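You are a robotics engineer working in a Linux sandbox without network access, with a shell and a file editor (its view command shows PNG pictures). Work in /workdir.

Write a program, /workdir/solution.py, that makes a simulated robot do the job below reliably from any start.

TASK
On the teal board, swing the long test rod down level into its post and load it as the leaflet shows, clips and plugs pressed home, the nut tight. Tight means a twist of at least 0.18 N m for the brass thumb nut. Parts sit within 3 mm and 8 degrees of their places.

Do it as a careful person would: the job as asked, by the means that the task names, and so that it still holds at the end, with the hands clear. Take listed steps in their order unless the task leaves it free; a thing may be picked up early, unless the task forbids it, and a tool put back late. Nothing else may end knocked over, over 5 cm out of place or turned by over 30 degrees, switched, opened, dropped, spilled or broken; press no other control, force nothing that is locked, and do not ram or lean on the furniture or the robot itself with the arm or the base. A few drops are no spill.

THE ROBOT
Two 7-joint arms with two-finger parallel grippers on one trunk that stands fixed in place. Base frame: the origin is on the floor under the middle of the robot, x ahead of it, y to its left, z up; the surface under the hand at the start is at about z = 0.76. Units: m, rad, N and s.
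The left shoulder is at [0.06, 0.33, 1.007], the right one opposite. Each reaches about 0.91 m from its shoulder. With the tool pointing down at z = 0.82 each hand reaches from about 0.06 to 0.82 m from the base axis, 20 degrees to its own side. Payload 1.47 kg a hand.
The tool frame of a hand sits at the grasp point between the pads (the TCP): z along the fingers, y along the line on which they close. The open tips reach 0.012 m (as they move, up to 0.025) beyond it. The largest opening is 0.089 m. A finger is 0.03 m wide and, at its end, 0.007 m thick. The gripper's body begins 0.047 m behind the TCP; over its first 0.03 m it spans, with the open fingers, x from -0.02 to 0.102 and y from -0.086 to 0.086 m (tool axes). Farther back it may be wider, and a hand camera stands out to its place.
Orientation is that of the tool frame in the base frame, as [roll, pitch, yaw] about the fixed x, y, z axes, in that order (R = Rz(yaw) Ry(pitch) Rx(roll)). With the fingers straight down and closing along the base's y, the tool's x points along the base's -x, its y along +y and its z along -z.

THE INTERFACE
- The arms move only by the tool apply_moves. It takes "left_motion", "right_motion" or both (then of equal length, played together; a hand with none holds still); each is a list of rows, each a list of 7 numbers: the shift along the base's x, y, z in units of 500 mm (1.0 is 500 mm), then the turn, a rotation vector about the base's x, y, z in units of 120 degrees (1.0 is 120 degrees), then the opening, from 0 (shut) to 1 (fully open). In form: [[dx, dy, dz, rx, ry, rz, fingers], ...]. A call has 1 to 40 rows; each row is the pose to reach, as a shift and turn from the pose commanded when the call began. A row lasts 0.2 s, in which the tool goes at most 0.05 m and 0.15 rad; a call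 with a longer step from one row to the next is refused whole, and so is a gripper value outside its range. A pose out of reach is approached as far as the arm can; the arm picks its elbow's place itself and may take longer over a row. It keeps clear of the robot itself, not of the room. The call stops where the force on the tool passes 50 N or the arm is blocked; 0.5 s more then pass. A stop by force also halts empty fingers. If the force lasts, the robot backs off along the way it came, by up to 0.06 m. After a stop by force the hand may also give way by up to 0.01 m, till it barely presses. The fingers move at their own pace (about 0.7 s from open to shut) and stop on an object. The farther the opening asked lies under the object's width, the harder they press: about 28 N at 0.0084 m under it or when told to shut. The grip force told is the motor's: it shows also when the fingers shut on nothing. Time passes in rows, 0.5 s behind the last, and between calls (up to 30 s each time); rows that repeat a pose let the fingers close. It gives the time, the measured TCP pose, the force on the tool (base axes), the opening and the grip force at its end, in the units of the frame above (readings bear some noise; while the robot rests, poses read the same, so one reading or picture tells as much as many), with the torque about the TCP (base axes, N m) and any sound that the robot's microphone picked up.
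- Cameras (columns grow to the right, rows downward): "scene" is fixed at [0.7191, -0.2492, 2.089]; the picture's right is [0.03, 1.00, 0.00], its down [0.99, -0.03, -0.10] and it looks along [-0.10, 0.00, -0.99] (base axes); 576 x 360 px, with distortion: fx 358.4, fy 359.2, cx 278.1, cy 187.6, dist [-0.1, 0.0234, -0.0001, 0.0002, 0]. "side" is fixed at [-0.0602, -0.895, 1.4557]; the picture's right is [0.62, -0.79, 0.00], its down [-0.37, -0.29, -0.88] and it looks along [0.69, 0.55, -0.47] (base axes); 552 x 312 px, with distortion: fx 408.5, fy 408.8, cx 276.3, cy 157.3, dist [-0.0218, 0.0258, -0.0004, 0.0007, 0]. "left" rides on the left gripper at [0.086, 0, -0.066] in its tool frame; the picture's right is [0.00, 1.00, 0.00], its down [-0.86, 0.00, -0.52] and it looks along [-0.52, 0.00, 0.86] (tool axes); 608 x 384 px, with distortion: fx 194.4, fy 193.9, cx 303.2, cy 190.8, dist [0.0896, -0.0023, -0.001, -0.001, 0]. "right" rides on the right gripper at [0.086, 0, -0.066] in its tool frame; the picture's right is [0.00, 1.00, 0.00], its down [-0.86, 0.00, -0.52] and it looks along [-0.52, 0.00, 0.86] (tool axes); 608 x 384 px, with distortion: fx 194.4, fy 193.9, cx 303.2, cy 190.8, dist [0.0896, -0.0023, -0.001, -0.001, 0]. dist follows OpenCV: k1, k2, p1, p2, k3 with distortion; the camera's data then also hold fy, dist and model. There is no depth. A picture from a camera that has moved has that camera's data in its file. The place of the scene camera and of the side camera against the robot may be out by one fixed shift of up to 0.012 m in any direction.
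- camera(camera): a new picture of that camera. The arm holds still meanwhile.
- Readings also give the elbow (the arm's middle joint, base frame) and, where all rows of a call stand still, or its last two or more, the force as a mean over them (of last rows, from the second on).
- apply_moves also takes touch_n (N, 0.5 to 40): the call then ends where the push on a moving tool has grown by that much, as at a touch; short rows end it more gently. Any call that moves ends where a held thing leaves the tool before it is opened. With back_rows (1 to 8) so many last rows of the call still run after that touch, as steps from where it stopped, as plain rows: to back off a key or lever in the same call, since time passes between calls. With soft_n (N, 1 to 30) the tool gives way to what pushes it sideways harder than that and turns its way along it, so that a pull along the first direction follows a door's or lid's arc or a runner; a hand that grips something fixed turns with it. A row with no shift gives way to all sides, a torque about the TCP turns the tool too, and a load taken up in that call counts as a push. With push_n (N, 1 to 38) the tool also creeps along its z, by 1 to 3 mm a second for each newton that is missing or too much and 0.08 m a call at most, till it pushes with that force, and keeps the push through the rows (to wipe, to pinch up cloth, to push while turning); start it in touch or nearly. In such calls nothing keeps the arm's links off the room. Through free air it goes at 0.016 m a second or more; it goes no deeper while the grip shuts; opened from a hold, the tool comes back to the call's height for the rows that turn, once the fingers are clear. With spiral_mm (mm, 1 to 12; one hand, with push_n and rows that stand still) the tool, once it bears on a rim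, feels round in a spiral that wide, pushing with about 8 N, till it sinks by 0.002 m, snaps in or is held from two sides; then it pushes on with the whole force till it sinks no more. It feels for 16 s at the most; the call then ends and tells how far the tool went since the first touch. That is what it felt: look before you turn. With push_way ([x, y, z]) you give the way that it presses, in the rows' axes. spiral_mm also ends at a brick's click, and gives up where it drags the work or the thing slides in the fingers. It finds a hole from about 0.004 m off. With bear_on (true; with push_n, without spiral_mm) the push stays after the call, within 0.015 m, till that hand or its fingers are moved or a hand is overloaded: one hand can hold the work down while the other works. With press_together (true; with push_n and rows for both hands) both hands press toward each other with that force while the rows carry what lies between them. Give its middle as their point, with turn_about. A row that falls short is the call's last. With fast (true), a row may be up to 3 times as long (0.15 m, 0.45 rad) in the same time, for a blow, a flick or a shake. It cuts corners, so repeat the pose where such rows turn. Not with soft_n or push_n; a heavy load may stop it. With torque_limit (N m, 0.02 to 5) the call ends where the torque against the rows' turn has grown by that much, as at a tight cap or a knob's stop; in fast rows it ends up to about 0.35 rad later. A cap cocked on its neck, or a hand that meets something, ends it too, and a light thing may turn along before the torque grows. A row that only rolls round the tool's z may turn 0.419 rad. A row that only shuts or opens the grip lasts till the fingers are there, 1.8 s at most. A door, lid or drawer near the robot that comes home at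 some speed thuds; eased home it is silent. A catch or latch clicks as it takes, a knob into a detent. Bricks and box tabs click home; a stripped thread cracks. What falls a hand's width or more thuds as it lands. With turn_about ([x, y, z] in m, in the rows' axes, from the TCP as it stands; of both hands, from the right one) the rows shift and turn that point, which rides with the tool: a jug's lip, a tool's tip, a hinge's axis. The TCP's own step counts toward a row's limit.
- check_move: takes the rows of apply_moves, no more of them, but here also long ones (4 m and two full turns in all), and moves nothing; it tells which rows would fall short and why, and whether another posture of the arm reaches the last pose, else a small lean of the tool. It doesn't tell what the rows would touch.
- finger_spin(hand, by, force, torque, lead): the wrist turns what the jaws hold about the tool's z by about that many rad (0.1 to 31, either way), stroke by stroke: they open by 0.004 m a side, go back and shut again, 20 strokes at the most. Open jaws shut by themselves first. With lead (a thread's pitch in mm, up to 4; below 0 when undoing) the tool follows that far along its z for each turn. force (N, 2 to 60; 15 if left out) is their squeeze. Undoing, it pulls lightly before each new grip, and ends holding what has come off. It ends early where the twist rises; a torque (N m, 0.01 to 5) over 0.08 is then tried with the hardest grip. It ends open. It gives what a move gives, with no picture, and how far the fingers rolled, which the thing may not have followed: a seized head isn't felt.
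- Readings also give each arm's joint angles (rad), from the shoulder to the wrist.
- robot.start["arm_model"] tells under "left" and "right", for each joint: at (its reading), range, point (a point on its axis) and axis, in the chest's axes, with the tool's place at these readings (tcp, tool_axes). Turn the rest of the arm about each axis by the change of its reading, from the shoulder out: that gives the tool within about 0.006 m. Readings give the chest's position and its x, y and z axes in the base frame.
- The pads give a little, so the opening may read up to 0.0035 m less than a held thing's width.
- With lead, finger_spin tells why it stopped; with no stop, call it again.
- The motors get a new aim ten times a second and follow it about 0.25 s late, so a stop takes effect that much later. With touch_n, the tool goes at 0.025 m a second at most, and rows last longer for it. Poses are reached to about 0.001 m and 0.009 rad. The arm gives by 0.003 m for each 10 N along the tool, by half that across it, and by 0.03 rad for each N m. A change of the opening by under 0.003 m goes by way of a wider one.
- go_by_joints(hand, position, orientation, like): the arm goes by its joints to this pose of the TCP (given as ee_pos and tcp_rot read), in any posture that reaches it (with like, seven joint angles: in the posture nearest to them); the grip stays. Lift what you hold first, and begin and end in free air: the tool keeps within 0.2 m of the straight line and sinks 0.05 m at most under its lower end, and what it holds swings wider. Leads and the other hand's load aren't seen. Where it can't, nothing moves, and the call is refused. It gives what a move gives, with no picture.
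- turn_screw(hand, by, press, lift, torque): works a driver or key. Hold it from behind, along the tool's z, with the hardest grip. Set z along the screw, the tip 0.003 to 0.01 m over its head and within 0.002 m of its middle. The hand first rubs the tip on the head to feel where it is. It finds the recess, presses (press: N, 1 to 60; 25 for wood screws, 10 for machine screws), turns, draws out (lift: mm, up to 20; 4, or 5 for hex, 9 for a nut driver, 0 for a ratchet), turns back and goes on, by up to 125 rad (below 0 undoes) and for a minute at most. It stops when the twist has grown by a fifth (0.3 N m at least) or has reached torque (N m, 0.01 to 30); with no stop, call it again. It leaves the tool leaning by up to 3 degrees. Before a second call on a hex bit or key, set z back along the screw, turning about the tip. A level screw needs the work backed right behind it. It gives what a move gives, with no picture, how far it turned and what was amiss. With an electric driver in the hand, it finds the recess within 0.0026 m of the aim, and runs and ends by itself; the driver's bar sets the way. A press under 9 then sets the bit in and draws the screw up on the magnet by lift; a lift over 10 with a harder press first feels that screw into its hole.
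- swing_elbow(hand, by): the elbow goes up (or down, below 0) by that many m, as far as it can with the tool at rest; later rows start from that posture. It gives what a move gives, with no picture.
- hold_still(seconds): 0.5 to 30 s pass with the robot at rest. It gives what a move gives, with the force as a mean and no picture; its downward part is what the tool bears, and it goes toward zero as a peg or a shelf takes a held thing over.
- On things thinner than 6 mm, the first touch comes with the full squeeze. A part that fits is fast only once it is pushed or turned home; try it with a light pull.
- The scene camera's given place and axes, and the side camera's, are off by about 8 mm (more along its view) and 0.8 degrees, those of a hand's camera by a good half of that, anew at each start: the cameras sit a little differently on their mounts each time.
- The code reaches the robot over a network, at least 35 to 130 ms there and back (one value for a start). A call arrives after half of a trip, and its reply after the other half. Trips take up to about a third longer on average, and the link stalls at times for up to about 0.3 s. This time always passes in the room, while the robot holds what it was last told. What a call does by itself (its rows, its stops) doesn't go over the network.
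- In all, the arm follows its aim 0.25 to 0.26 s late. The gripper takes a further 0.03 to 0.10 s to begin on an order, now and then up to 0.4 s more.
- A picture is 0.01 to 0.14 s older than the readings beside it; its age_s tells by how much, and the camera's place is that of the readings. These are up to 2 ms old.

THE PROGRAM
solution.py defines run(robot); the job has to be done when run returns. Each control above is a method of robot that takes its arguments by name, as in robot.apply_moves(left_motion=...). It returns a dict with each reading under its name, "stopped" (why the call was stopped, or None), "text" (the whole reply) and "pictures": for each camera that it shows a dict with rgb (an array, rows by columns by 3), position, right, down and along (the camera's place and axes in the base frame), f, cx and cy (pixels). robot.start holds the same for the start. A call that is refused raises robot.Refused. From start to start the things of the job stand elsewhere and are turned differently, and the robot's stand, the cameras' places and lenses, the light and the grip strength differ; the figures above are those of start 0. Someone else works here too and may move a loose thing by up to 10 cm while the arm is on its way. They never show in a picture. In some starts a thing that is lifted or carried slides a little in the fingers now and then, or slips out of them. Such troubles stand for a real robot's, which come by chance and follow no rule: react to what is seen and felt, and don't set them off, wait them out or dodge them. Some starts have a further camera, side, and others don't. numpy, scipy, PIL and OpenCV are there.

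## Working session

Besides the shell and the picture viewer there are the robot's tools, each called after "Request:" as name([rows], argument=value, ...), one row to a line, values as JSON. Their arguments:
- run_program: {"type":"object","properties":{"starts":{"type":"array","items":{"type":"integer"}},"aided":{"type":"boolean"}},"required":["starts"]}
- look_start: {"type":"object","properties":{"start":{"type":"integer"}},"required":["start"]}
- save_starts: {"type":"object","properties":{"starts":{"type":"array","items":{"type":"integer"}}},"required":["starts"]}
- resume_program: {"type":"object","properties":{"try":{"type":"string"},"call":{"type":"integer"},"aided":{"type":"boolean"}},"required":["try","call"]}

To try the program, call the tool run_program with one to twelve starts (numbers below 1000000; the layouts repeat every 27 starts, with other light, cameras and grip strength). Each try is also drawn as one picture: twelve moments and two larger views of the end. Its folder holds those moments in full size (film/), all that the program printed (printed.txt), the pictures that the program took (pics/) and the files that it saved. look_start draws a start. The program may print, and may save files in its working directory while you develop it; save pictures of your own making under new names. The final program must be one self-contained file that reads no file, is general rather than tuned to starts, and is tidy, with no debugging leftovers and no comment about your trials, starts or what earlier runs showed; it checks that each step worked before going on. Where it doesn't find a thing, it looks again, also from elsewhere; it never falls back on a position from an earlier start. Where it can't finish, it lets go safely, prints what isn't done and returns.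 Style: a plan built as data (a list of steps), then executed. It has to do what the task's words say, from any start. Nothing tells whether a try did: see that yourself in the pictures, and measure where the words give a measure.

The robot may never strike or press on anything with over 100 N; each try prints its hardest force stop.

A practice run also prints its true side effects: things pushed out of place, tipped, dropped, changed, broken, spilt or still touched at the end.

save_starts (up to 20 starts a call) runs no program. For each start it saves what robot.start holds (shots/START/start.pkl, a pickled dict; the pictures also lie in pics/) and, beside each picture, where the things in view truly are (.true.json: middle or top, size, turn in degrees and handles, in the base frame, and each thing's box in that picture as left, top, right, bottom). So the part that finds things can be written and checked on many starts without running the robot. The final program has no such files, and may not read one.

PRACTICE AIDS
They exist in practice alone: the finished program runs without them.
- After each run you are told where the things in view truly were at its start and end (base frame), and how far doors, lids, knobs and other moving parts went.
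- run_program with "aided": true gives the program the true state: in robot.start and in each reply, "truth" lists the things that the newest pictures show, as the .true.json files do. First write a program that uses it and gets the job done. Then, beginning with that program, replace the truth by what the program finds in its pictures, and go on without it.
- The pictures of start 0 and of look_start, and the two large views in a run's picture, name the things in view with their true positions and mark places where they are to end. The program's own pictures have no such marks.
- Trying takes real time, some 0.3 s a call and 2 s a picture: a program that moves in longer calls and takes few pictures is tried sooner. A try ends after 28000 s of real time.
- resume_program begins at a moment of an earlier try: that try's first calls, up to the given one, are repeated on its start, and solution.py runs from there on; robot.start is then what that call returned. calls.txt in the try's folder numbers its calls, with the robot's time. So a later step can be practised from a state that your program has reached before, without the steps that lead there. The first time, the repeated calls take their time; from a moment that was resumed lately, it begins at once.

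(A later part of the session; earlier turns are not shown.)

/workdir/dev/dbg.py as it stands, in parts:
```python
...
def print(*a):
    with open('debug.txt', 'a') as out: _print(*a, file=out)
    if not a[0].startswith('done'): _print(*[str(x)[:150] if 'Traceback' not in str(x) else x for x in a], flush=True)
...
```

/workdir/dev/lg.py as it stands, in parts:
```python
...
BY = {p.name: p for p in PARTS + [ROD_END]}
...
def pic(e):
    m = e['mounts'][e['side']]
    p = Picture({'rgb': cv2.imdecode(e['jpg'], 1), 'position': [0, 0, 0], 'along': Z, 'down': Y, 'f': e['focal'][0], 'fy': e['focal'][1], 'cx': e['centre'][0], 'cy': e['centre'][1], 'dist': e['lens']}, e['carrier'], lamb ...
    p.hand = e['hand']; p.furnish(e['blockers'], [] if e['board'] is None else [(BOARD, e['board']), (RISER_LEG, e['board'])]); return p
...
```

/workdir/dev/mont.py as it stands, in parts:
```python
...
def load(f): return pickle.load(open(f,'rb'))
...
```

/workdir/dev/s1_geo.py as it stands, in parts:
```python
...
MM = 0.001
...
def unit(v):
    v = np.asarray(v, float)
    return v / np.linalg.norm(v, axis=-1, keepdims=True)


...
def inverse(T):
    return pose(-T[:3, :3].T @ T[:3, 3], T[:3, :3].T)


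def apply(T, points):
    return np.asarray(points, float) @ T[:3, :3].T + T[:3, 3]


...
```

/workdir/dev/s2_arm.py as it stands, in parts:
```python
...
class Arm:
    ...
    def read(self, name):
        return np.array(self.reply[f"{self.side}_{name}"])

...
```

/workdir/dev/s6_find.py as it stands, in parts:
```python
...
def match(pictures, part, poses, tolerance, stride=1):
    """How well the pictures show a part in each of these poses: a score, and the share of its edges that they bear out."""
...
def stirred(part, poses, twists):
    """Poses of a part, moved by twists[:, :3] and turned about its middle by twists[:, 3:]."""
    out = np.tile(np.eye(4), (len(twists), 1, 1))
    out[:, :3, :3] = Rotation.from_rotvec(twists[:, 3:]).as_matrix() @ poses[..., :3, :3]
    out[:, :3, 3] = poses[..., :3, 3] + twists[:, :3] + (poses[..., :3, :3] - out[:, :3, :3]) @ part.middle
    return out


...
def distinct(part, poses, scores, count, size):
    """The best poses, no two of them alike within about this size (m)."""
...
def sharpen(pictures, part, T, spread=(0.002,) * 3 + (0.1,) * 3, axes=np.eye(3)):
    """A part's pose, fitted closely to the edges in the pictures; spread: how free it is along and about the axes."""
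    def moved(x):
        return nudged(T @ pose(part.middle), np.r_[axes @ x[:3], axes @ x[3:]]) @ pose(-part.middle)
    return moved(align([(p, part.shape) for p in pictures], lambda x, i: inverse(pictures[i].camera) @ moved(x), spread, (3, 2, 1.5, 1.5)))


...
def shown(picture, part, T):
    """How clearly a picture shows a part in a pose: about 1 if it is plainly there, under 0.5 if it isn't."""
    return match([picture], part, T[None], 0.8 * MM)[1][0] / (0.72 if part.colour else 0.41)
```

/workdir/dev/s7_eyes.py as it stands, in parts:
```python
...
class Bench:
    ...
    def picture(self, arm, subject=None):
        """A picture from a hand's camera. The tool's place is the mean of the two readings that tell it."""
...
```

```bash
cd /workdir; cat dev/s3_vis.py
```

```text
# ---------------------------------------------------------------- models and pictures

def tube(diameter, along, axis=2, at=(0, 0, 0)):
    """A cylinder along one axis (sizes in mm), as a matrix that maps the unit cylinder onto it."""
    R = np.roll(np.eye(3), 2 - axis, axis=1)
    centre = np.array(at, float) + R[:, 2] * np.mean(along)
    return pose(centre * MM, R * [diameter, diameter, abs(along[1] - along[0])] * MM / 2)


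def open_share(points, eye, boxes=(), tubes=()):
    """How much of the line from the eye to each point is free before it meets a solid (1 if all of it)."""
    share = np.ones(len(points))
    for solids, is_round in ((boxes, False), (tubes, True)):
        if len(solids) == 0 or len(points) == 0:
            continue
        into = np.linalg.inv(solids)
        start = points @ into[:, :3, :3].swapaxes(1, 2) + into[:, None, :3, 3]
        way = (eye - points) @ into[:, :3, :3].swapaxes(1, 2)
        way = np.where(np.abs(way) < 1e-9, 1e-9, way)
        middle, half = -start / way, 1 / np.abs(way)
        if is_round:
            a = (way[..., :2] ** 2).sum(-1)
            mid = -(start[..., :2] * way[..., :2]).sum(-1) / a
            square = mid ** 2 - ((start[..., :2] ** 2).sum(-1) - 1) / a
            middle[..., :2] = mid[..., None]
            half[..., :2] = np.where(square > 0, np.sqrt(np.abs(square)), -1)[..., None]
        enter, leave = (middle - half).max(-1), (middle + half).min(-1)
        share = np.minimum(share, np.where(np.maximum(enter, 0) < np.minimum(leave, 1), 1 - leave, 1).min(0))
    return share


def hidden(points, eye, boxes=(), tubes=()):
    return open_share(points, eye, boxes, tubes) < 1


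class Shape:
    """A thing made of boxes and cylinders, with the edges that a camera can see on it."""

    def __init__(self, boxes=(), tubes=(), loops=(), rounding=0.0, spacing=1.5):
        self.boxes, self.tubes = np.reshape(boxes, (-1, 4, 4)), np.reshape(tubes, (-1, 4, 4))
        self.rounding, self.spacing = rounding * MM, spacing * MM
        edges = [edge for B in self.boxes for edge in self.box_edges(B)]
        edges += [self.ring(C, end, False) for C in self.tubes for end in (-1, 1)]
        edges += [edge for kind, M in loops for edge in (
            [self.ring(M, 1, True)] if kind == "ring" else self.face_edges(M))]
        points, tangents, a, b, radii = map(np.concatenate, zip(*edges))
        step = radii[:, None] + 0.2 * MM
        left, right, beyond = (self.contains(points + step * way) for way in (a - 0.5 * b, b - 0.5 * a, a + b))
        real = (left == right) | beyond | ((a * b).sum(1) > 0.9)
        self.points, self.tangents, self.face_a, self.face_b, self.radii = (v[real] for v in (points, tangents, a, b, radii))
        self.cores = [self.shrunk(S, by) for S, by in ((self.boxes, 0.3 * self.rounding + 5e-5), (self.tubes, 5e-5))]
        outer = self.points + unit(self.face_a + self.face_b) * self.radii[:, None]
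        self.hull = outer[::2]

    def contains(self, points):
        return np.any([np.abs(apply(np.linalg.inv(B), points)).max(1) < 1 for B in self.boxes] + [np.zeros(len(points), bool)], 0)

    @staticmethod
    def shrunk(solids, by):
        out = solids.copy()
        out[:, :3, :3] *= 1 - by / np.linalg.norm(solids[:, :3, :3], axis=1, keepdims=True)
        return out

    def run(self, middle, half, a, b, radius):
        count = max(1, int(2 * np.linalg.norm(half) / self.spacing))
        points = middle + ((np.arange(count) + 0.5) / count * 2 - 1)[:, None] * half
        return (points, *(np.tile(v, (count, 1)) for v in (unit(half), a, b)), np.full(count, radius))

    def box_edges(self, B):
        axes, r = unit(B[:3, :3].T), self.rounding
        halves = B[:3, :3].T - r * axes
        return [self.run(B[:3, 3] + s * halves[i - 1] + t * halves[i - 2], halves[i], s * axes[i - 1], t * axes[i - 2], r)
                for i in range(3) for s in (-1, 1) for t in (-1, 1)]

    def face_edges(self, B):
        up = unit(B[:3, 2])
        return [self.run(B[:3, 3] + B[:3, 2] + s * B[:3, 1 - i], B[:3, i], up, up, 0.0) for i in range(2) for s in (-1, 1)]

    def ring(self, C, end, flat):
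        count = int(2 * np.pi * np.linalg.norm(C[:3, 0]) / self.spacing)
        angles = np.arange(count) * 2 * np.pi / count
        out = np.outer(np.cos(angles), C[:3, 0]) + np.outer(np.sin(angles), C[:3, 1])
        up = np.tile(unit(C[:3, 2]) * end, (count, 1))
        return C[:3, 3] + end * C[:3, 2] + out, np.cross(up, unit(out)), up, up if flat else unit(out), np.zeros(count)

    def outline(self, eye):
        """Visible edge points, their tangents and outward normals, and which of them lie on the silhouette."""
        view = unit(eye - self.points)
        a, b = (view * self.face_a).sum(1), (view * self.face_b).sum(1)
        out = unit(np.cross(self.tangents, view) + 1e-9)
        bisector = unit(self.face_a + self.face_b)
        out *= np.where((out * bisector).sum(1) < 0, -1, 1)[:, None]
        rim = np.minimum(a, b) < 0.05
        points = self.points + np.where(rim[:, None], out, bisector) * self.radii[:, None]
        keep = np.maximum(a, b) > 0.05
        found = [(points[keep], self.tangents[keep], out[keep], rim[keep], np.where(rim[:, None], out, bisector)[keep])]
        for C in self.tubes:
            x, y, _ = apply(np.linalg.inv(C), eye)
            for s in (-1, 1) if np.hypot(x, y) > 1.2 else ():
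                angle = np.arctan2(y, x) + s * np.arccos(1 / np.hypot(x, y))
                side = C[:3, 0] * np.cos(angle) + C[:3, 1] * np.sin(angle)
                points, tangents, out, _, _ = self.run(C[:3, 3] + side, C[:3, 2], unit(side), side, 0.0)
                found.append((points, tangents, out, np.ones(len(points), bool), out))
        points, tangents, out, rim, lift = map(np.concatenate, zip(*found))
        seen = ~hidden(points + lift * 0.25 * MM, eye, *self.cores)
        points, tangents, out, rim = points[seen], tangents[seen], out[seen], rim[seen]
        beyond = points + out * 0.7 * MM
        rim &= ~hidden(beyond, 2 * beyond - eye, *self.cores)
        return points, tangents, out, rim


class Picture:
    """A camera picture; `carrier @ mount()` is the camera's pose (x right, y down, z along the view)."""

    def __init__(self, data, carrier=None, mount=None):
        self.rgb = np.asarray(data["rgb"])[..., :3].astype(np.float32)
        given = pose(data["position"], axes_from(data["along"], np.array(data["down"])))
        self.carrier = given if carrier is None else carrier
        self.mount = mount or (lambda: np.eye(4))
        self.focal = np.float32([data["f"], data.get("fy", data["f"])])
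        self.centre = np.float32([data["cx"], data["cy"]])
        self.lens = np.float32(data.get("dist", np.zeros(5)))
        self.tones = cv2.GaussianBlur(np.sqrt(self.rgb + 6) * 16, (0, 0), 0.6)
        self.furnish([], [])

    def furnish(self, blockers, known):
        """Say which boxes may hide things in this picture, and which (shape, pose) pairs explain edges in it."""
        self.blockers, self.known, self.layers = np.reshape(blockers, (-1, 4, 4)), known, {}

    @property
    def camera(self):
        return self.carrier @ self.mount()

    @property
    def eye(self):
        return self.camera[:3, 3]

    def pixels(self, local):
        """Pixel positions of points given in the camera's frame."""
        x, y = np.moveaxis(np.clip(local[..., :2] / np.maximum(local[..., 2:], 1e-3), -2.5, 2.5), -1, 0)
        k1, k2, p1, p2, k3 = self.lens
        r = x * x + y * y
        radial = 1 + r * (k1 + r * (k2 + r * k3))
        bent = [x * radial + 2 * p1 * x * y + p2 * (r + 2 * x * x), y * radial + p1 * (r + 2 * y * y) + 2 * p2 * x * y]
        return np.stack(bent, -1) * self.focal + self.centre

    def project(self, points):
        return self.pixels(apply(inverse(self.camera), points))

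    def rays(self, pixels):
        K = np.array([[self.focal[0], 0, self.centre[0]], [0, self.focal[1], self.centre[1]], [0, 0, 1]], float)
        stop = (cv2.TERM_CRITERIA_COUNT, 20, 0)
        flat = cv2.undistortPointsIter(np.reshape(pixels, (-1, 1, 2)).astype(float), K, self.lens, None, None, stop)[:, 0]
        return unit(np.c_[flat, np.ones(len(flat))]) @ self.camera[:3, :3].T

    def inside(self, pixels, border=3):
        return ((pixels > border) & (pixels < np.array(self.rgb.shape[1::-1]) - 1 - border)).all(-1)

    def sees(self, points):
        return self.inside(self.project(points)) & ~hidden(points, self.eye, self.blockers)


def sample(image, pixels):
    """Values of an image at an array of pixel positions."""
    flat = np.reshape(pixels, (-1, 2)).astype(np.float32)
    padded = np.resize(flat, (len(flat) // 1000 + 1, 1000, 2))
    values = cv2.remap(image, padded, None, cv2.INTER_LINEAR, borderMode=cv2.BORDER_REPLICATE)
    return values.reshape(-1, *image.shape[2:])[:len(flat)].reshape(np.shape(pixels)[:-1] + image.shape[2:])


def contour(picture, shape, T, blocked=True):
    """The shape's edges as the picture should show them: model points, pixels, pixel normals, silhouette flags."""
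    local = inverse(picture.camera) @ T
    points, tangents, out, rim = shape.outline(inverse(local)[:3, 3])
    at = picture.pixels(apply(local, points))
    along = picture.pixels(apply(local, points + tangents * MM)) - at
    normals = unit(along[:, ::-1] * [1, -1] + 1e-9)
    outward = ((picture.pixels(apply(local, points + out * MM)) - at) * normals).sum(1)
    normals *= np.where(outward < 0, -1, 1)[:, None]
    keep = picture.inside(at) & (np.linalg.norm(along, axis=1) > 0.3 * np.abs(outward))
    if blocked:
        keep &= ~hidden(apply(T, points), picture.eye, picture.blockers)
    return points[keep], at[keep], normals[keep], rim[keep]


def find_edges(image, at, normals, reach):
    """Along each normal, the offset (pixels) and strength of the likeliest edge within reach."""
    step = max(0.5, reach / 12)
    offsets = np.arange(-np.ceil(reach / step) - 2, np.ceil(reach / step) + 3) * step
    grid = at[:, None] + offsets[None, :, None] * normals[:, None]
    across = normals[:, None, ::-1] * [1, -1]
    values = sum(sample(image, grid + s * across) for s in (-1, 0, 1)).reshape(len(at), len(offsets), -1) / 3
    slope = np.linalg.norm(values[:, 2:] - values[:, :-2], axis=2) / (2 * step)
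    before, here, after = slope[:, :-2], slope[:, 1:-1], slope[:, 2:]
    peaks = np.where((here >= before) & (here > after), here, 0)
    best = np.argmax(np.sqrt(peaks) * np.exp(-(offsets[2:-2] / reach) ** 2), 1)
    rows = np.arange(len(at))
    a, b, c = before[rows, best], here[rows, best], after[rows, best]
    return offsets[2:-2][best] + step * np.clip(0.5 * (a - c) / (a - 2 * b + c - 1e-6), -1, 1), peaks[rows, best]


def align(views, place, spread, reaches, layer=None):
    """Fit parameters so that model edges fall on picture edges.

    views: (picture, shape) pairs. place(x, i): pose of view i's shape in its camera's frame.
    spread: prior standard deviations of x about zero. layer: a colour mask to follow instead of the tones.
    """
    x, spread = np.zeros(len(spread)), np.asarray(spread, float)
    for reach in reaches:
        rows, misses, weights = [], [], []
        for i, (picture, shape) in enumerate(views):
            local = place(x, i)
            points, at, normals, rim = contour(picture, shape, picture.camera @ local, not getattr(shape, "own", False))
            if layer:
                points, at, normals, rim = points[rim], at[rim], normals[rim], rim[rim]
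            if len(points) < 4:
                continue
            miss, strength = find_edges(layer(picture) * 100 if layer else picture.tones, at, normals, reach)
            moved = picture.pixels(np.array([apply(place(x + d, i), points) for d in np.eye(len(x)) * 1e-5]))
            rows.append(((moved - at) * normals).sum(2).T / 1e-5)
            misses.append(miss)
            weights.append(np.clip(strength / 8, 0, 1) ** 2 * np.where(rim, 1, 0.5))
        if not rows:
            break
        J, miss, weight = np.vstack(rows), np.concatenate(misses), np.concatenate(weights)
        change = np.zeros(len(x))
        for scale in (1.0, 0.5, 0.3, 0.2):
            w = weight / (1 + ((miss - J @ change) / max(0.35, reach * scale)) ** 2) / max(1.0, reach / 2) ** 2
            change = np.linalg.solve(J.T * w @ J + np.diag(spread ** -2.0), J.T @ (w * miss) - x / spread ** 2)
        x = x + change
    return x


def ramp(values, low, high):
    return np.clip((values - low) / (high - low), 0, 1)


def per_picture(compute):
    """Keep what a function of a picture has worked out with that picture."""
    def kept(picture, *arguments):
        if (compute, arguments) not in picture.layers:
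            picture.layers[compute, arguments] = compute(picture, *arguments)
        return picture.layers[compute, arguments]
    return kept


@per_picture
def colours(picture):
    """Hue (degrees), saturation and brightness of a picture, balanced so that its light greys are neutral and near 1."""
    rgb = cv2.GaussianBlur(picture.rgb, (0, 0), 0.7)
    flat = rgb[::4, ::4].reshape(-1, 3)
    greys = flat[(np.ptp(flat, axis=1) < 0.22 * flat.max(1)) & (flat.max(1) < 250)]
    greys = greys[greys.sum(1) >= np.median(greys.sum(1))] if len(greys) > 50 else flat
    hsv = cv2.cvtColor((rgb / (np.median(greys, axis=0) + 1)).astype(np.float32), cv2.COLOR_RGB2HSV)
    hsv[..., 1] *= hsv[..., 2] / (hsv[..., 2] + 0.04)
    return np.moveaxis(hsv, -1, 0)


def tint(saturation, *bands):
    """A layer that is near 1 where a picture has at least this saturation and a hue in one of the (middle, spread) bands."""
    @per_picture
    def layer(picture):
        h, s, _ = colours(picture)
        hues = [ramp(np.abs((h - hue + 180) % 360 - 180), 1.4 * spread, 0.8 * spread) for hue, spread in bands]
        return np.max(hues, axis=0) * ramp(s, 0.6 * saturation, 1.3 * saturation)
    return layer


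@per_picture
def slate(picture):
    """A layer that is near 1 where a picture is dark grey."""
    _, s, v = colours(picture)
    return ramp(s, 0.3, 0.18) * ramp(v, 0.85, 0.6)


TEAL, RED, GREEN, BLUE = tint(0.25, (185, 17)), tint(0.32, (1, 11)), tint(0.26, (137, 20)), tint(0.42, (218, 13))
BRASS, ORANGE_AND_LIME = tint(0.32, (49, 12)), tint(0.4, (25, 9), (78, 13))
```

```bash
cd /workdir; cat dev/h1.py; cat > dev/h2.py <<'EOF'
"""collect in-hand pictures with truth -> /tmp/held.pk"""
exec(open('/workdir/dev/lg.py').read().split("if __name__")[0])
TRUE = {'rest post': 'forked rest post', 'bubble level': 'clip-on bubble level', 'large weight': 'large test weight', 'medium weight': 'medium test weight', 'small weight': 'small test weight', 'thumb nut': 'brass thumb nut', 'power plug': 'power link plug', 'weight saddle': 'weight saddle'}
out = []
for run in sorted(glob.glob('/workdir/runs/0*/log.pk')):
    name = run.split('/')[-2]
    if name[:3] < '017' or name[:3] in ('019', '020'): continue
    L = pickle.load(open(run, 'rb')); seq = None
    for e in L:
        h = e['hold'][e['side']]
        if not h: seq = None; continue
        if len(h) > 3 and h[3]: continue
        t = [t for t in e['truth'] or [] if t['name'] == TRUE[h[0]]]
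        if not t: continue
        if seq is None: seq = []; out.append((name, h[0], seq))
        seq.append(({k: v for k, v in e.items() if k not in ('truth', 'reply')}, t[0]))
pickle.dump(out, open('/tmp/held.pk', 'wb')); print(len(out), sum(len(s) for _, _, s in out))
EOF
python3 dev/h2.py; ls -la /tmp/held.pk
```

```text
"""in-hand fit test on a log: truth = pose from the pick's kinematics; expected = truth disturbed"""
exec(open('/workdir/dev/lg.py').read().split("if __name__")[0])
import time
L = getlog(sys.argv[1]); rng = np.random.default_rng(1); truth = None; last = None
for e in L:
    h = e['hold'][e['side']]
    if not h: last = None; continue
    if last is None: truth = h[1]
    last = h; part = BY[h[0]]; p = pic(e); T = p.carrier @ truth; ax = p.carrier[:3, :3]
    def err(A):
        d = ax.T @ (apply(A, part.middle) - apply(T, part.middle)) * 1000
        return '%4.1f,%4.1f a%2.0f s%.0f' % (d[0], d[2], part.differ(A, T)[1], 10 * shown(p, part, A))
    t0 = time.time(); line = 'p%d %-7s' % (e['n'], part.name[-7:]) + err(fit_in_hand(p, part, T))
    for size, ang in ((2, 0), (4, 5), (7, 10), (3, 25)):
        down = unit(ax.T @ -Z * [1, 0, 1]); a = rng.normal() * .4; way = rotation(Y * a) @ down
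        E = stirred(part, T, np.r_[-ax @ way * size * MM, ax[:, 1] * np.radians(ang) * rng.choice([-1, 1])][None])[0]
        line += ' | ' + err(fit_in_hand(p, part, E))
    print(line, '%.1fs' % ((time.time() - t0) / 5), flush=True)
413 833
-rw-r--r-- 1 agent agent 239450974 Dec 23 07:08 /tmp/held.pk
```

```bash
cd /workdir; cat > dev/h3.py <<'EOF'
exec(open('/workdir/dev/lg.py').read().split("if __name__")[0])
D = pickle.load(open('/tmp/held.pk', 'rb')); tilt = lambda T: np.degrees(np.arccos(np.clip(T[2, 2], -1, 1)))
for name, pn, seq in D:
    part = BY[pn]; H = seq[0][0]['hold'][seq[0][0]['side']][1]; c0 = apply(H, part.middle); t0 = 0
    for k, (e, t) in enumerate(seq):
        C = e['carrier']; c = apply(inverse(C), t['centre']); d = C[:3, :3] @ (c - c0) * 1000; dt = t['tilt'] - tilt(C @ H)
        if np.linalg.norm(d) > 2.3 or abs(dt - t0) > 4:
            est = e['fits'][-1][1]
            print(name[-3:], e['n'], k, pn[-7:], 'true move', d.round(1), 'dtilt %.0f' % (dt - t0), 'pads', C[:3, 1].round(1), '| est err %.1f tilt %.0f' % (np.linalg.norm(apply(est, part.middle) - t['centre']) * 1000, tilt(est) - t['tilt']))
        c0, t0 = c, dt
EOF
python3 dev/h3.py
```

```text
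142 14 1 st post true move [-0.5  0.2 -3.6] dtilt 0 pads [ 1.  0. -0.] | est err 0.7 tilt -0
142 31 1  saddle true move [-0.8  0.5 -3.2] dtilt -0 pads [ 1. -0.  0.] | est err 1.1 tilt 1
149 13 0 st post true move [ 0.2  0.2 -2.8] dtilt -0 pads [ 0.  1. -0.] | est err 1.3 tilt 0
153 13 0 st post true move [ 0.5 -0.5 -2.3] dtilt 0 pads [ 0.  1. -0.] | est err 1.5 tilt 0
157 14 1 st post true move [-0.9 -0.5 -2.2] dtilt 0 pads [ 1. -0.  0.] | est err 1.0 tilt 0
157 31 1  saddle true move [ 0.5  0.1 -3. ] dtilt -0 pads [ 0. -1.  0.] | est err 1.2 tilt 0
171 23 0 e level true move [ 0.  -0.2  3.4] dtilt 1 pads [-0.8  0.6 -0. ] | est err 3.1 tilt -1
172 23 1 e level true move [ 2.2 -0.3 -6.6] dtilt 1 pads [-0. -1.  0.] | est err 5.2 tilt 3
172 24 2 e level true move [-0.3 -0.6  0.6] dtilt -4 pads [-0. -1. -0.] | est err 4.6 tilt -3
172 30 0  saddle true move [  0.1  -0.2 -12.5] dtilt -0 pads [ 0.6 -0.8  0. ] | est err 1.1 tilt 0
172 85 1 er plug true move [ 5.5  0.3 -0.3] dtilt -1 pads [-0.  1.  0.] | est err 5.8 tilt -1
181 27 1 e level true move [-0.8  0.  -3.6] dtilt 3 pads [-0. -1. -0.] | est err 3.5 tilt 2
181 28 2 e level true move [0.5 0.3 0.3] dtilt -6 pads [-0. -1.  0.] | est err 3.2 tilt -2
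162 31 1 e level true move [-0.4  1.  -3.1] dtilt -0 pads [ 1. -0. -0.] | est err 1.1 tilt 0
162 39 1  saddle true move [ 0.4  0.2 -4.6] dtilt 0 pads [ 0. -1. -0.] | est err 0.6 tilt 0
162 54 1  weight true move [-0.1  0.4 -5.2] dtilt -0 pads [-0.5 -0.9 -0. ] | est err 0.7 tilt 1
164 89 1 er plug true move [-1.  -0.9 -3.8] dtilt 3 pads [ 0. -1. -0.] | est err 3.9 tilt -3
177 84 1 er plug true move [ 0.2 -0.1 -0.2] dtilt 6 pads [-0. -1.  0.] | est err 1.3 tilt -1
179 30 0  saddle true move [-0.7 -0.4 -2.2] dtilt 0 pads [-1.   0.2  0. ] | est err 2.3 tilt 13
188 24 1 e level true move [-0.3 -0.6 -4. ] dtilt 1 pads [ 0. -1.  0.] | est err 3.5 tilt -1
188 46 1  weight true move [ 1.  -0.3 -5.2] dtilt 1 pads [-0.3 -1.   0. ] | est err 1.4 tilt -0
202 33 0  saddle true move [0.3 0.9 2.6] dtilt 0 pads [1.  0.2 0. ] | est err 1.8 tilt -0
193 23 1 e level true move [-0.3  0.5 -2.5] dtilt -0 pads [ 0. -1. -0.] | est err 3.0 tilt 0
193 63 0 umb nut true move [ 3.4  0.6 -3.2] dtilt 1 pads [-0.1  1.  -0. ] | est err 5.8 tilt -1
194 23 1 e level true move [-0.6 -0.2 -2.9] dtilt 0 pads [-0.  1.  0.] | est err 0.7 tilt 2
194 38 1  weight true move [ 0.7 -0.  -3.4] dtilt -0 pads [-0.5 -0.9  0. ] | est err 1.2 tilt 0
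194 73 1 er plug true move [-0.7 -2.1  0.8] dtilt 2 pads [ 1. -0. -0.] | est err 1.5 tilt -2
```

```bash
cd /workdir; cat > dev/h4.py <<'EOF'
exec(open('/workdir/dev/lg.py').read().split("if __name__")[0])
D = pickle.load(open('/tmp/held.pk', 'rb'))[int(sys.argv[1])::2]; tilt = lambda T: np.degrees(np.arccos(np.clip(T[2, 2], -1, 1)))
def make(kt, kd, amax, down=False):
    def fit(picture, part, expected):
        pads, middle = picture.carrier[:3, 1], apply(expected, part.middle)
        across = unit(np.cross(pads, middle - picture.eye))
        hangs = abs(across[2]) > (0.5 if not down else down)
        slide = unit(Z - pads * pads[2]) if hangs else across
        axes = np.column_stack([slide, pads, np.cross(slide, pads)])
        def merit(poses, tolerance):
            middles = poses[:, :3] @ np.r_[part.middle, 1]
            turned = Rotation.from_matrix(poses[:, :3, :3] @ expected[:3, :3].T).magnitude()
            odds = 1 - kd * np.sqrt(np.linalg.norm(middles - middle, axis=1)) - kt * np.sqrt(turned)
            return match([picture], part, poses, tolerance)[0] * np.linalg.norm(middles - picture.eye, axis=1) * odds
        poses = stirred(part, expected, np.array([np.r_[slide * s * MM, pads * np.radians(a)] for s in np.arange(-15, 15.1 if not (down and hangs) else 3, 0.5) for a in range(-amax, amax + 1, 2)]))
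        starts = [(expected, 1e-6)] + [(T, 0.03 if amax else 1e-6) for T in distinct(part, poses, merit(poses, 0.8 * MM), 3, 0.003)]
        poses = np.array([sharpen([picture], part, T, (0.002, 1e-6, 1e-6, 1e-6, play, 1e-6), axes) for T, play in starts])
        return poses[np.argmax(merit(poses, 0.6 * MM))]
    return fit
V = eval(sys.argv[2]); out = []
for name, pn, seq in D:
    part = BY[pn]; H = {v: seq[0][0]['hold'][seq[0][0]['side']][1] for v in V}
    for k, (e, t) in enumerate(seq):
        p = pic(e); row = {}
        for v in V:
            E = p.carrier @ H[v]; T = E if v is None else make(*v)(p, part, E)
            if shown(p, part, T) < .4: T = E
            H[v] = inverse(p.carrier) @ T
            row[v] = np.r_[(apply(T, part.middle) - t['centre']) * 1000, tilt(T) - t['tilt'], np.linalg.norm(apply(T, part.shape.hull) - apply(E, part.shape.hull), axis=1).max() * 1000]
        out.append((name[-3:], e['n'], k, pn, row))
pickle.dump(out, open(f'/tmp/h4_{sys.argv[1]}.pk', 'wb'))
EOF
cat > dev/h5.py <<'EOF'
import pickle, numpy as np
np.set_printoptions(precision=1, suppress=True, linewidth=200)
R = pickle.load(open('/tmp/h4_0.pk', 'rb')) + pickle.load(open('/tmp/h4_1.pk', 'rb')); V = list(R[0][4])
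for v in V:
    A = np.array([r[4][v] for r in R]); later = np.array([r[2] > 0 for r in R]); h = np.hypot(A[:, 0], A[:, 1])
    print(v, 'horiz rms %.2f >2: %d >3: %d | vert rms %.2f >3: %d | tilt>3: %d >6: %d | moved>1.5 later: %d' % (np.sqrt((h[later] ** 2).mean()), (h[later] > 2).sum(), (h[later] > 3).sum(), A[later, 2].std(), (abs(A[later, 2]) > 3).sum(), (abs(A[:, 3]) > 3.5).sum(), (abs(A[:, 3]) > 6.5).sum(), (A[later, 4] > 1.5).sum()))
for r in R:
    if any(v and (np.linalg.norm(a[:2]) > 2.5 or abs(a[2]) > 4 or abs(a[3]) > 4.5) for v, a in r[4].items()): print(*r[:3], r[3][-6:], *[a[:4] for a in r[4].values()])
EOF
V="[None,(.3,1,36),(.7,1,12),(0,1,0),(0,1,0,.3)]"; time (python3 dev/h4.py 0 "$V" & python3 dev/h4.py 1 "$V"; wait); python3 dev/h5.py
```

```text
None horiz rms 0.79 >2: 7 >3: 2 | vert rms 1.40 >3: 27 | tilt>3: 0 >6: 0 | moved>1.5 later: 0
(0.3, 1, 36) horiz rms 0.85 >2: 7 >3: 3 | vert rms 1.34 >3: 16 | tilt>3: 56 >6: 23 | moved>1.5 later: 38
(0.7, 1, 12) horiz rms 0.83 >2: 7 >3: 3 | vert rms 2.09 >3: 16 | tilt>3: 9 >6: 0 | moved>1.5 later: 25
(0, 1, 0) horiz rms 0.82 >2: 7 >3: 2 | vert rms 1.60 >3: 14 | tilt>3: 0 >6: 0 | moved>1.5 later: 17
(0, 1, 0, 0.3) horiz rms 0.82 >2: 10 >3: 2 | vert rms 0.89 >3: 8 | tilt>3: 0 >6: 0 | moved>1.5 later: 16
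135 57 1 saddle [ 0.1 -0.3  0.6  0.1] [ 0.1 -0.3 -6.8  2.7] [ 0.1 -0.3  1.4  0.1] [ 0.1 -0.3  1.4  0.1] [ 0.1 -0.3  1.4  0.1]
136 67 1 r plug [-0.3 -0.6 -0.8  0.1] [-0.3 -0.6 -1.6 -9. ] [-0.3 -0.6 -0.6  0.1] [-0.3 -0.6 -0.6  0.1] [-0.3 -0.6 -0.6  0.1]
136 68 2 r plug [-0.5 -1.  -0.4  0.2] [-0.6 -1.1 -1.1 -8.9] [-0.5 -0.9 -0.1  0.2] [-0.5 -0.9 -0.1  0.2] [-0.5 -0.9 -0.1  0.2]
152 95 0 r plug [ 0.1 -0.7 -0.5 -0. ] [ 0.1 -0.7  1.  -4.8] [ 0.1 -0.7  1.  -5.7] [ 0.1 -0.7  1.3 -0. ] [ 0.1 -0.7  1.3 -0. ]
157 91 0 r plug [ 0.6  0.7 -1.1 -0. ] [ 0.6  0.7  0.4 -5.8] [ 0.6  0.7  0.6 -0. ] [ 0.6  0.7  1.  -0. ] [ 0.6  0.7  1.  -0. ]
157 92 1 r plug [ 0.8  0.1 -0.8 -0. ] [ 0.8  0.3  0.5 -5.8] [ 0.8  0.3  1.1 -0. ] [ 0.8  0.4  1.2 -0. ] [ 0.8  0.4  1.2 -0. ]
172 23 1  level [-2.7 -0.4  5.9 -1.6] [ 0.4 -0.4  5.2  3. ] [ 0.6 -0.4  5.1  0.3] [ 0.3 -0.4  5.2 -1.6] [ 0.3 -0.4  5.2 -1.6]
172 24 2  level [-2.9  0.2  5.   2.4] [ 0.2  0.2  4.6 -2.7] [ 0.5  0.2  4.5 -0.3] [0.1 0.2 4.6 2.4] [0.1 0.2 4.6 2.4]
174 81 0 r plug [ 0.7 -0.6 -0.5 -0.8] [ 0.7 -0.6 -0.2  5.2] [ 0.7 -0.6 -0.2 -0.8] [ 0.7 -0.6 -0.2 -0.8] [ 0.7 -0.6 -0.2 -0.8]
174 82 1 r plug [ 0.5 -0.  -0.4 -1.1] [ 0.5 -0.   0.2 -6.6] [ 0.5 -0.   0.4 -1.1] [ 0.5 -0.   0.4 -1.1] [ 0.5 -0.   0.4 -1.1]
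162 13 0 t post [ 0.1 -0.1  0.5 -0.4] [ 5.1 -0.1  0.9  7.1] [-0.2 -0.1  0.5 -0.4] [-0.2 -0.1  0.5 -0.4] [-0.2 -0.1  0.5 -0.4]
162 14 1 t post [ 0.3  0.3 -0.2 -0.4] [ 5.6  0.3 -0.6 -7.7] [-0.1  0.3 -0.2 -0.4] [-0.1  0.3 -0.2 -0.4] [-0.1  0.3 -0.2 -0.4]
164 82 0 r plug [-0.4  0.2  0.6  2. ] [-0.4  0.2  1.7  6.8] [-0.4  0.2  0.6  2. ] [-0.4  0.2  0.6  2. ] [-0.4  0.2  0.6  2. ]
164 83 1 r plug [0.4 0.3 0.3 2.1] [0.5 0.4 1.5 6.9] [0.4 0.3 0.4 2.1] [0.4 0.3 0.4 2.1] [0.4 0.3 0.4 2.1]
177 25 1  level [-1.1 -0.1 -0.5  0.3] [-1.1 -0.1  0.   9. ] [-1.1 -0.1  0.2  0.3] [-1.1 -0.1  0.2  0.3] [-1.1 -0.1  0.3  0.3]
177 26 2  level [-0.8 -0.1 -0.7 -0.1] [-0.9 -0.1 -0.4 -8.9] [-0.9 -0.1  0.7 -0.1] [-0.9 -0.1  0.7 -0.1] [-0.9 -0.1  0.7 -0.1]
179 30 0 saddle [ 0.7  0.4  2.2 -0.3] [ 0.7  0.2  2.2 13.3] [ 0.9  1.   2.3 -0.3] [ 0.9  1.   2.3 -0.3] [ 0.9  1.   2.3 -0.3]
193 63 0 mb nut [-3.4 -0.6  3.2 -0.9] [-3.4 -0.6  4.6 -0.9] [-3.4 -0.6  4.6 -0.9] [-3.4 -0.6  4.6 -0.9] [-3.4 -0.6  4.6 -0.9]
193 64 1 mb nut [ 1.8 -2.5  3.  -0.9] [ 1.8 -2.5  3.3  1.4] [ 1.8 -2.5  4.1 -0.9] [ 1.8 -2.5  4.  -0.9] [ 1.8 -2.5  4.  -0.9]
193 65 2 mb nut [ 2.  -2.   3.1  0.1] [ 2.  -2.   3.3 -1.8] [ 2.  -2.   3.4  0.1] [ 2.  -2.   3.3  0.1] [ 2.  -2.   3.3  0.1]
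199 13 0 t post [-0.1  0.3 -0.5  0.3] [-1.4  0.3 -0.7  1.7] [-3.7  0.3 -0.9  5.4] [-0.6  0.3 -0.6  0.3] [-0.6  0.3 -0.6  0.3]
199 77 2 r plug [-0.6  0.7 -0.1 -0.6] [-0.3  0.7  2.1 -9.6] [-0.3  0.7  1.6 -0.6] [-0.3  0.7  1.6 -0.6] [-0.3  0.7  1.6 -0.6]
208 65 1 saddle [-0.1  0.5 -0.9 -0.3] [-0.1  0.5 -3.9  6.8] [-0.2  0.4 -0.2  1. ] [-0.2  0.4 -1.  -0.3] [-0.2  0.4 -1.  -0.3]
208 66 2 saddle [ 0.1 -0.1 -0.5  0.4] [0.4 0.1 0.4 4.3] [-0.2 -0.2 16.  -1.9] [-0.1 -0.2  0.4  0.4] [-0.1 -0.2  0.4  0.4]
208 67 3 saddle [-0.5 -0.5 -1.1  0.1] [ 0.1 -0.2 -1.3  9.5] [ 3.3  1.7 23.9 -1.6] [-0.5 -0.4 -0.   0.1] [-0.5 -0.4 -0.   0.1]
208 68 4 saddle [-0.1  0.4 -0.6  0.5] [ 0.5  0.9 16.1 -5.7] [-1.5 -0.3 16.2  2.5] [-0.3  0.4 16.1  0.5] [-0.2  0.3 -1.   0.5]
208 127 0 r plug [ 0.6  1.5 -0.7 -0.1] [ 0.6  1.5  0.8 -9.8] [ 0.6  1.5  2.1 -1.4] [ 0.6  1.5  1.9 -0.1] [ 0.6  1.5  1.9 -0.1]
149 78 0 r plug [ 0.9  0.  -0.9  2.5] [ 0.7 -0.1 -0.2 -5.7] [ 0.7 -0.1 -0.   3.2] [ 0.7 -0.1 -0.1  2.5] [ 0.7 -0.1 -0.1  2.5]
155 68 0 r plug [ 0.4  0.4 -0.6  0. ] [  0.4   0.4   0.2 -11.4] [0.4 0.4 1.  0. ] [0.4 0.4 0.9 0. ] [0.4 0.4 0.9 0. ]
155 69 1 r plug [ 0.5 -0.3  0.1  0.6] [  0.4  -0.4   1.1 -10.9] [ 0.2 -0.5  2.6  0.6] [ 0.2 -0.5  2.6  0.6] [ 0.2 -0.5  2.6  0.6]
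166 82 0 r plug [ 0.1 -0.3  0.4  2.7] [ 0.2 -0.4 -2.3 -9.2] [ 0.1 -0.3  0.3 -0.8] [ 0.  -0.2  1.6  2.7] [ 0.  -0.2  1.6  2.7]
170 36 1 saddle [ 0.2  1.4  1.6 -2.7] [ 0.2  2.1  1.7 -1.6] [ 0.2  2.1  1.8 -1.7] [ 0.2  2.5  1.6 -2.7] [ 0.2  2.3  0.1 -2.7]
172 58 0 mb nut [-0.5  0.5 -0.3  0.1] [-0.5  0.5  1.5  6.1] [-0.5  0.5  1.2  0.1] [-0.5  0.5  1.4  0.1] [-0.5  0.5  1.2  0.1]
172 85 1 r plug [-5.7 -0.1  0.5 -0.8] [-5.6 -0.1  1.5 -0.8] [-5.6 -0.1  1.5 -0.8] [-5.6 -0.1  1.5 -0.8] [-5.6 -0.1  1.5 -0.8]
174 76 1 r plug [ 0.6  0.2 -0.1 -0.8] [ 0.6  0.2  0.5 29. ] [ 0.6  0.2  0.6 -0.8] [ 0.6  0.2  0.6 -0.8] [ 0.6  0.2  0.6 -0.8]
184 23 1  level [ 0.2 -0.1  0.1  0.3] [ 0.2 -0.1 -0.4  4.9] [ 0.2 -0.1  0.7  0.4] [ 0.2 -0.1  0.6  0.3] [ 0.2 -0.1  0.6  0.3]
184 24 2  level [-0.3 -0.6 -0.9 -0.2] [-0.3 -0.6 -1.4 -4.9] [-0.3 -0.7 -0.3 -0.5] [-0.3 -0.7 -0.4 -0.2] [-0.3 -0.7 -0.4 -0.2]
169 54 0 weight [ 0.5 -0.6  0.1  0. ] [ 0.5 -0.6  1.5  5.2] [ 0.5 -0.6  0.9  0. ] [ 0.5 -0.6  0.9  0. ] [ 0.5 -0.6  0.9  0. ]
169 55 1 weight [ 1.1 -0.6  0.3  0.3] [ 1.2 -0.7  1.9 -4.9] [ 1.1 -0.6  1.5  0.3] [ 1.1 -0.6  1.5  0.3] [ 1.1 -0.6  1.5  0.3]
169 74 0 r plug [ 0.2 -0.3 -1.1 -0. ] [ 0.2 -0.3 -0.3 -4.6] [ 0.2 -0.3  0.3 -0. ] [ 0.2 -0.3  0.4 -0. ] [ 0.2 -0.3  0.4 -0. ]
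169 75 1 r plug [ 0.4 -0.1 -0.4 -0.3] [ 0.4  0.   0.1 -4.9] [ 0.4  0.1  0.8 -0.3] [ 0.4  0.1  0.8 -0.3] [ 0.4  0.1  0.8 -0.3]
177 33 0 saddle [-0.1 -1.   0.1 -0. ] [-0.1  0.8  0.7 -4.6] [-0.1  0.8  0.7 -4.6] [-0.1  0.8  0.7 -0. ] [-0.1 -1.   1.9 -0. ]
177 34 1 saddle [-0.8 -0.  -0.9 -0.3] [-1.2 -0.  -0.2 -0.2] [-1.2 -0.  -0.4 -3.5] [-1.2 -0.  -0.1 -0.3] [-2.6 -0.  -0.4 -0.3]
178 62 1 mb nut [-1.8  2.1 -0.   0.1] [-1.8  2.1 -0.6  0.1] [-1.8  2.1 -0.6  0.1] [-1.8  2.1 -0.7  0.1] [-1.8  2.1 -0.7  0.1]
179 37 2 saddle [ 0.  -1.1 -0.1  0.1] [ 0.1 -1.  -1.  20.2] [ 0.1 -1.   0.6 -3.6] [ 0.1 -1.   0.3  0.1] [ 0.1 -1.   0.3  0.1]
208 59 1 saddle [0.4 0.5 0.3 0.3] [ 0.4  0.5 -4.2 16.9] [0.4 0.5 0.1 0.3] [0.4 0.5 0.1 0.3] [0.4 0.5 0.1 0.3]
208 73 0 saddle [ 1.   0.5 -0.1  0. ] [ 1.1  0.7 -0.1  9.8] [ 0.7  0.1 -0.1  0. ] [ 0.7  0.1 -0.1  0. ] [ 0.7  0.1 -0.1  0. ]
208 74 1 saddle [ 0.1  0.  -0.6 -0.4] [ 0.1  0.1 -3.  -9.7] [-0.1  0.  15.7 -3.4] [-0.1  0.  16.1 -0.4] [-0.1 -0.  -0.9 -0.4]
208 75 2 saddle [ 0.6 -0.3 -0.7 -0.4] [ 0.7 -0.3 -3.2 -9.7] [ 0.5 -0.4 15.5 -3.4] [ 0.5 -0.4 15.9 -0.4] [ 0.5 -0.4 -1.  -0.4]
real	5m48.556s
user	11m17.009s
sys	0m5.703s
```

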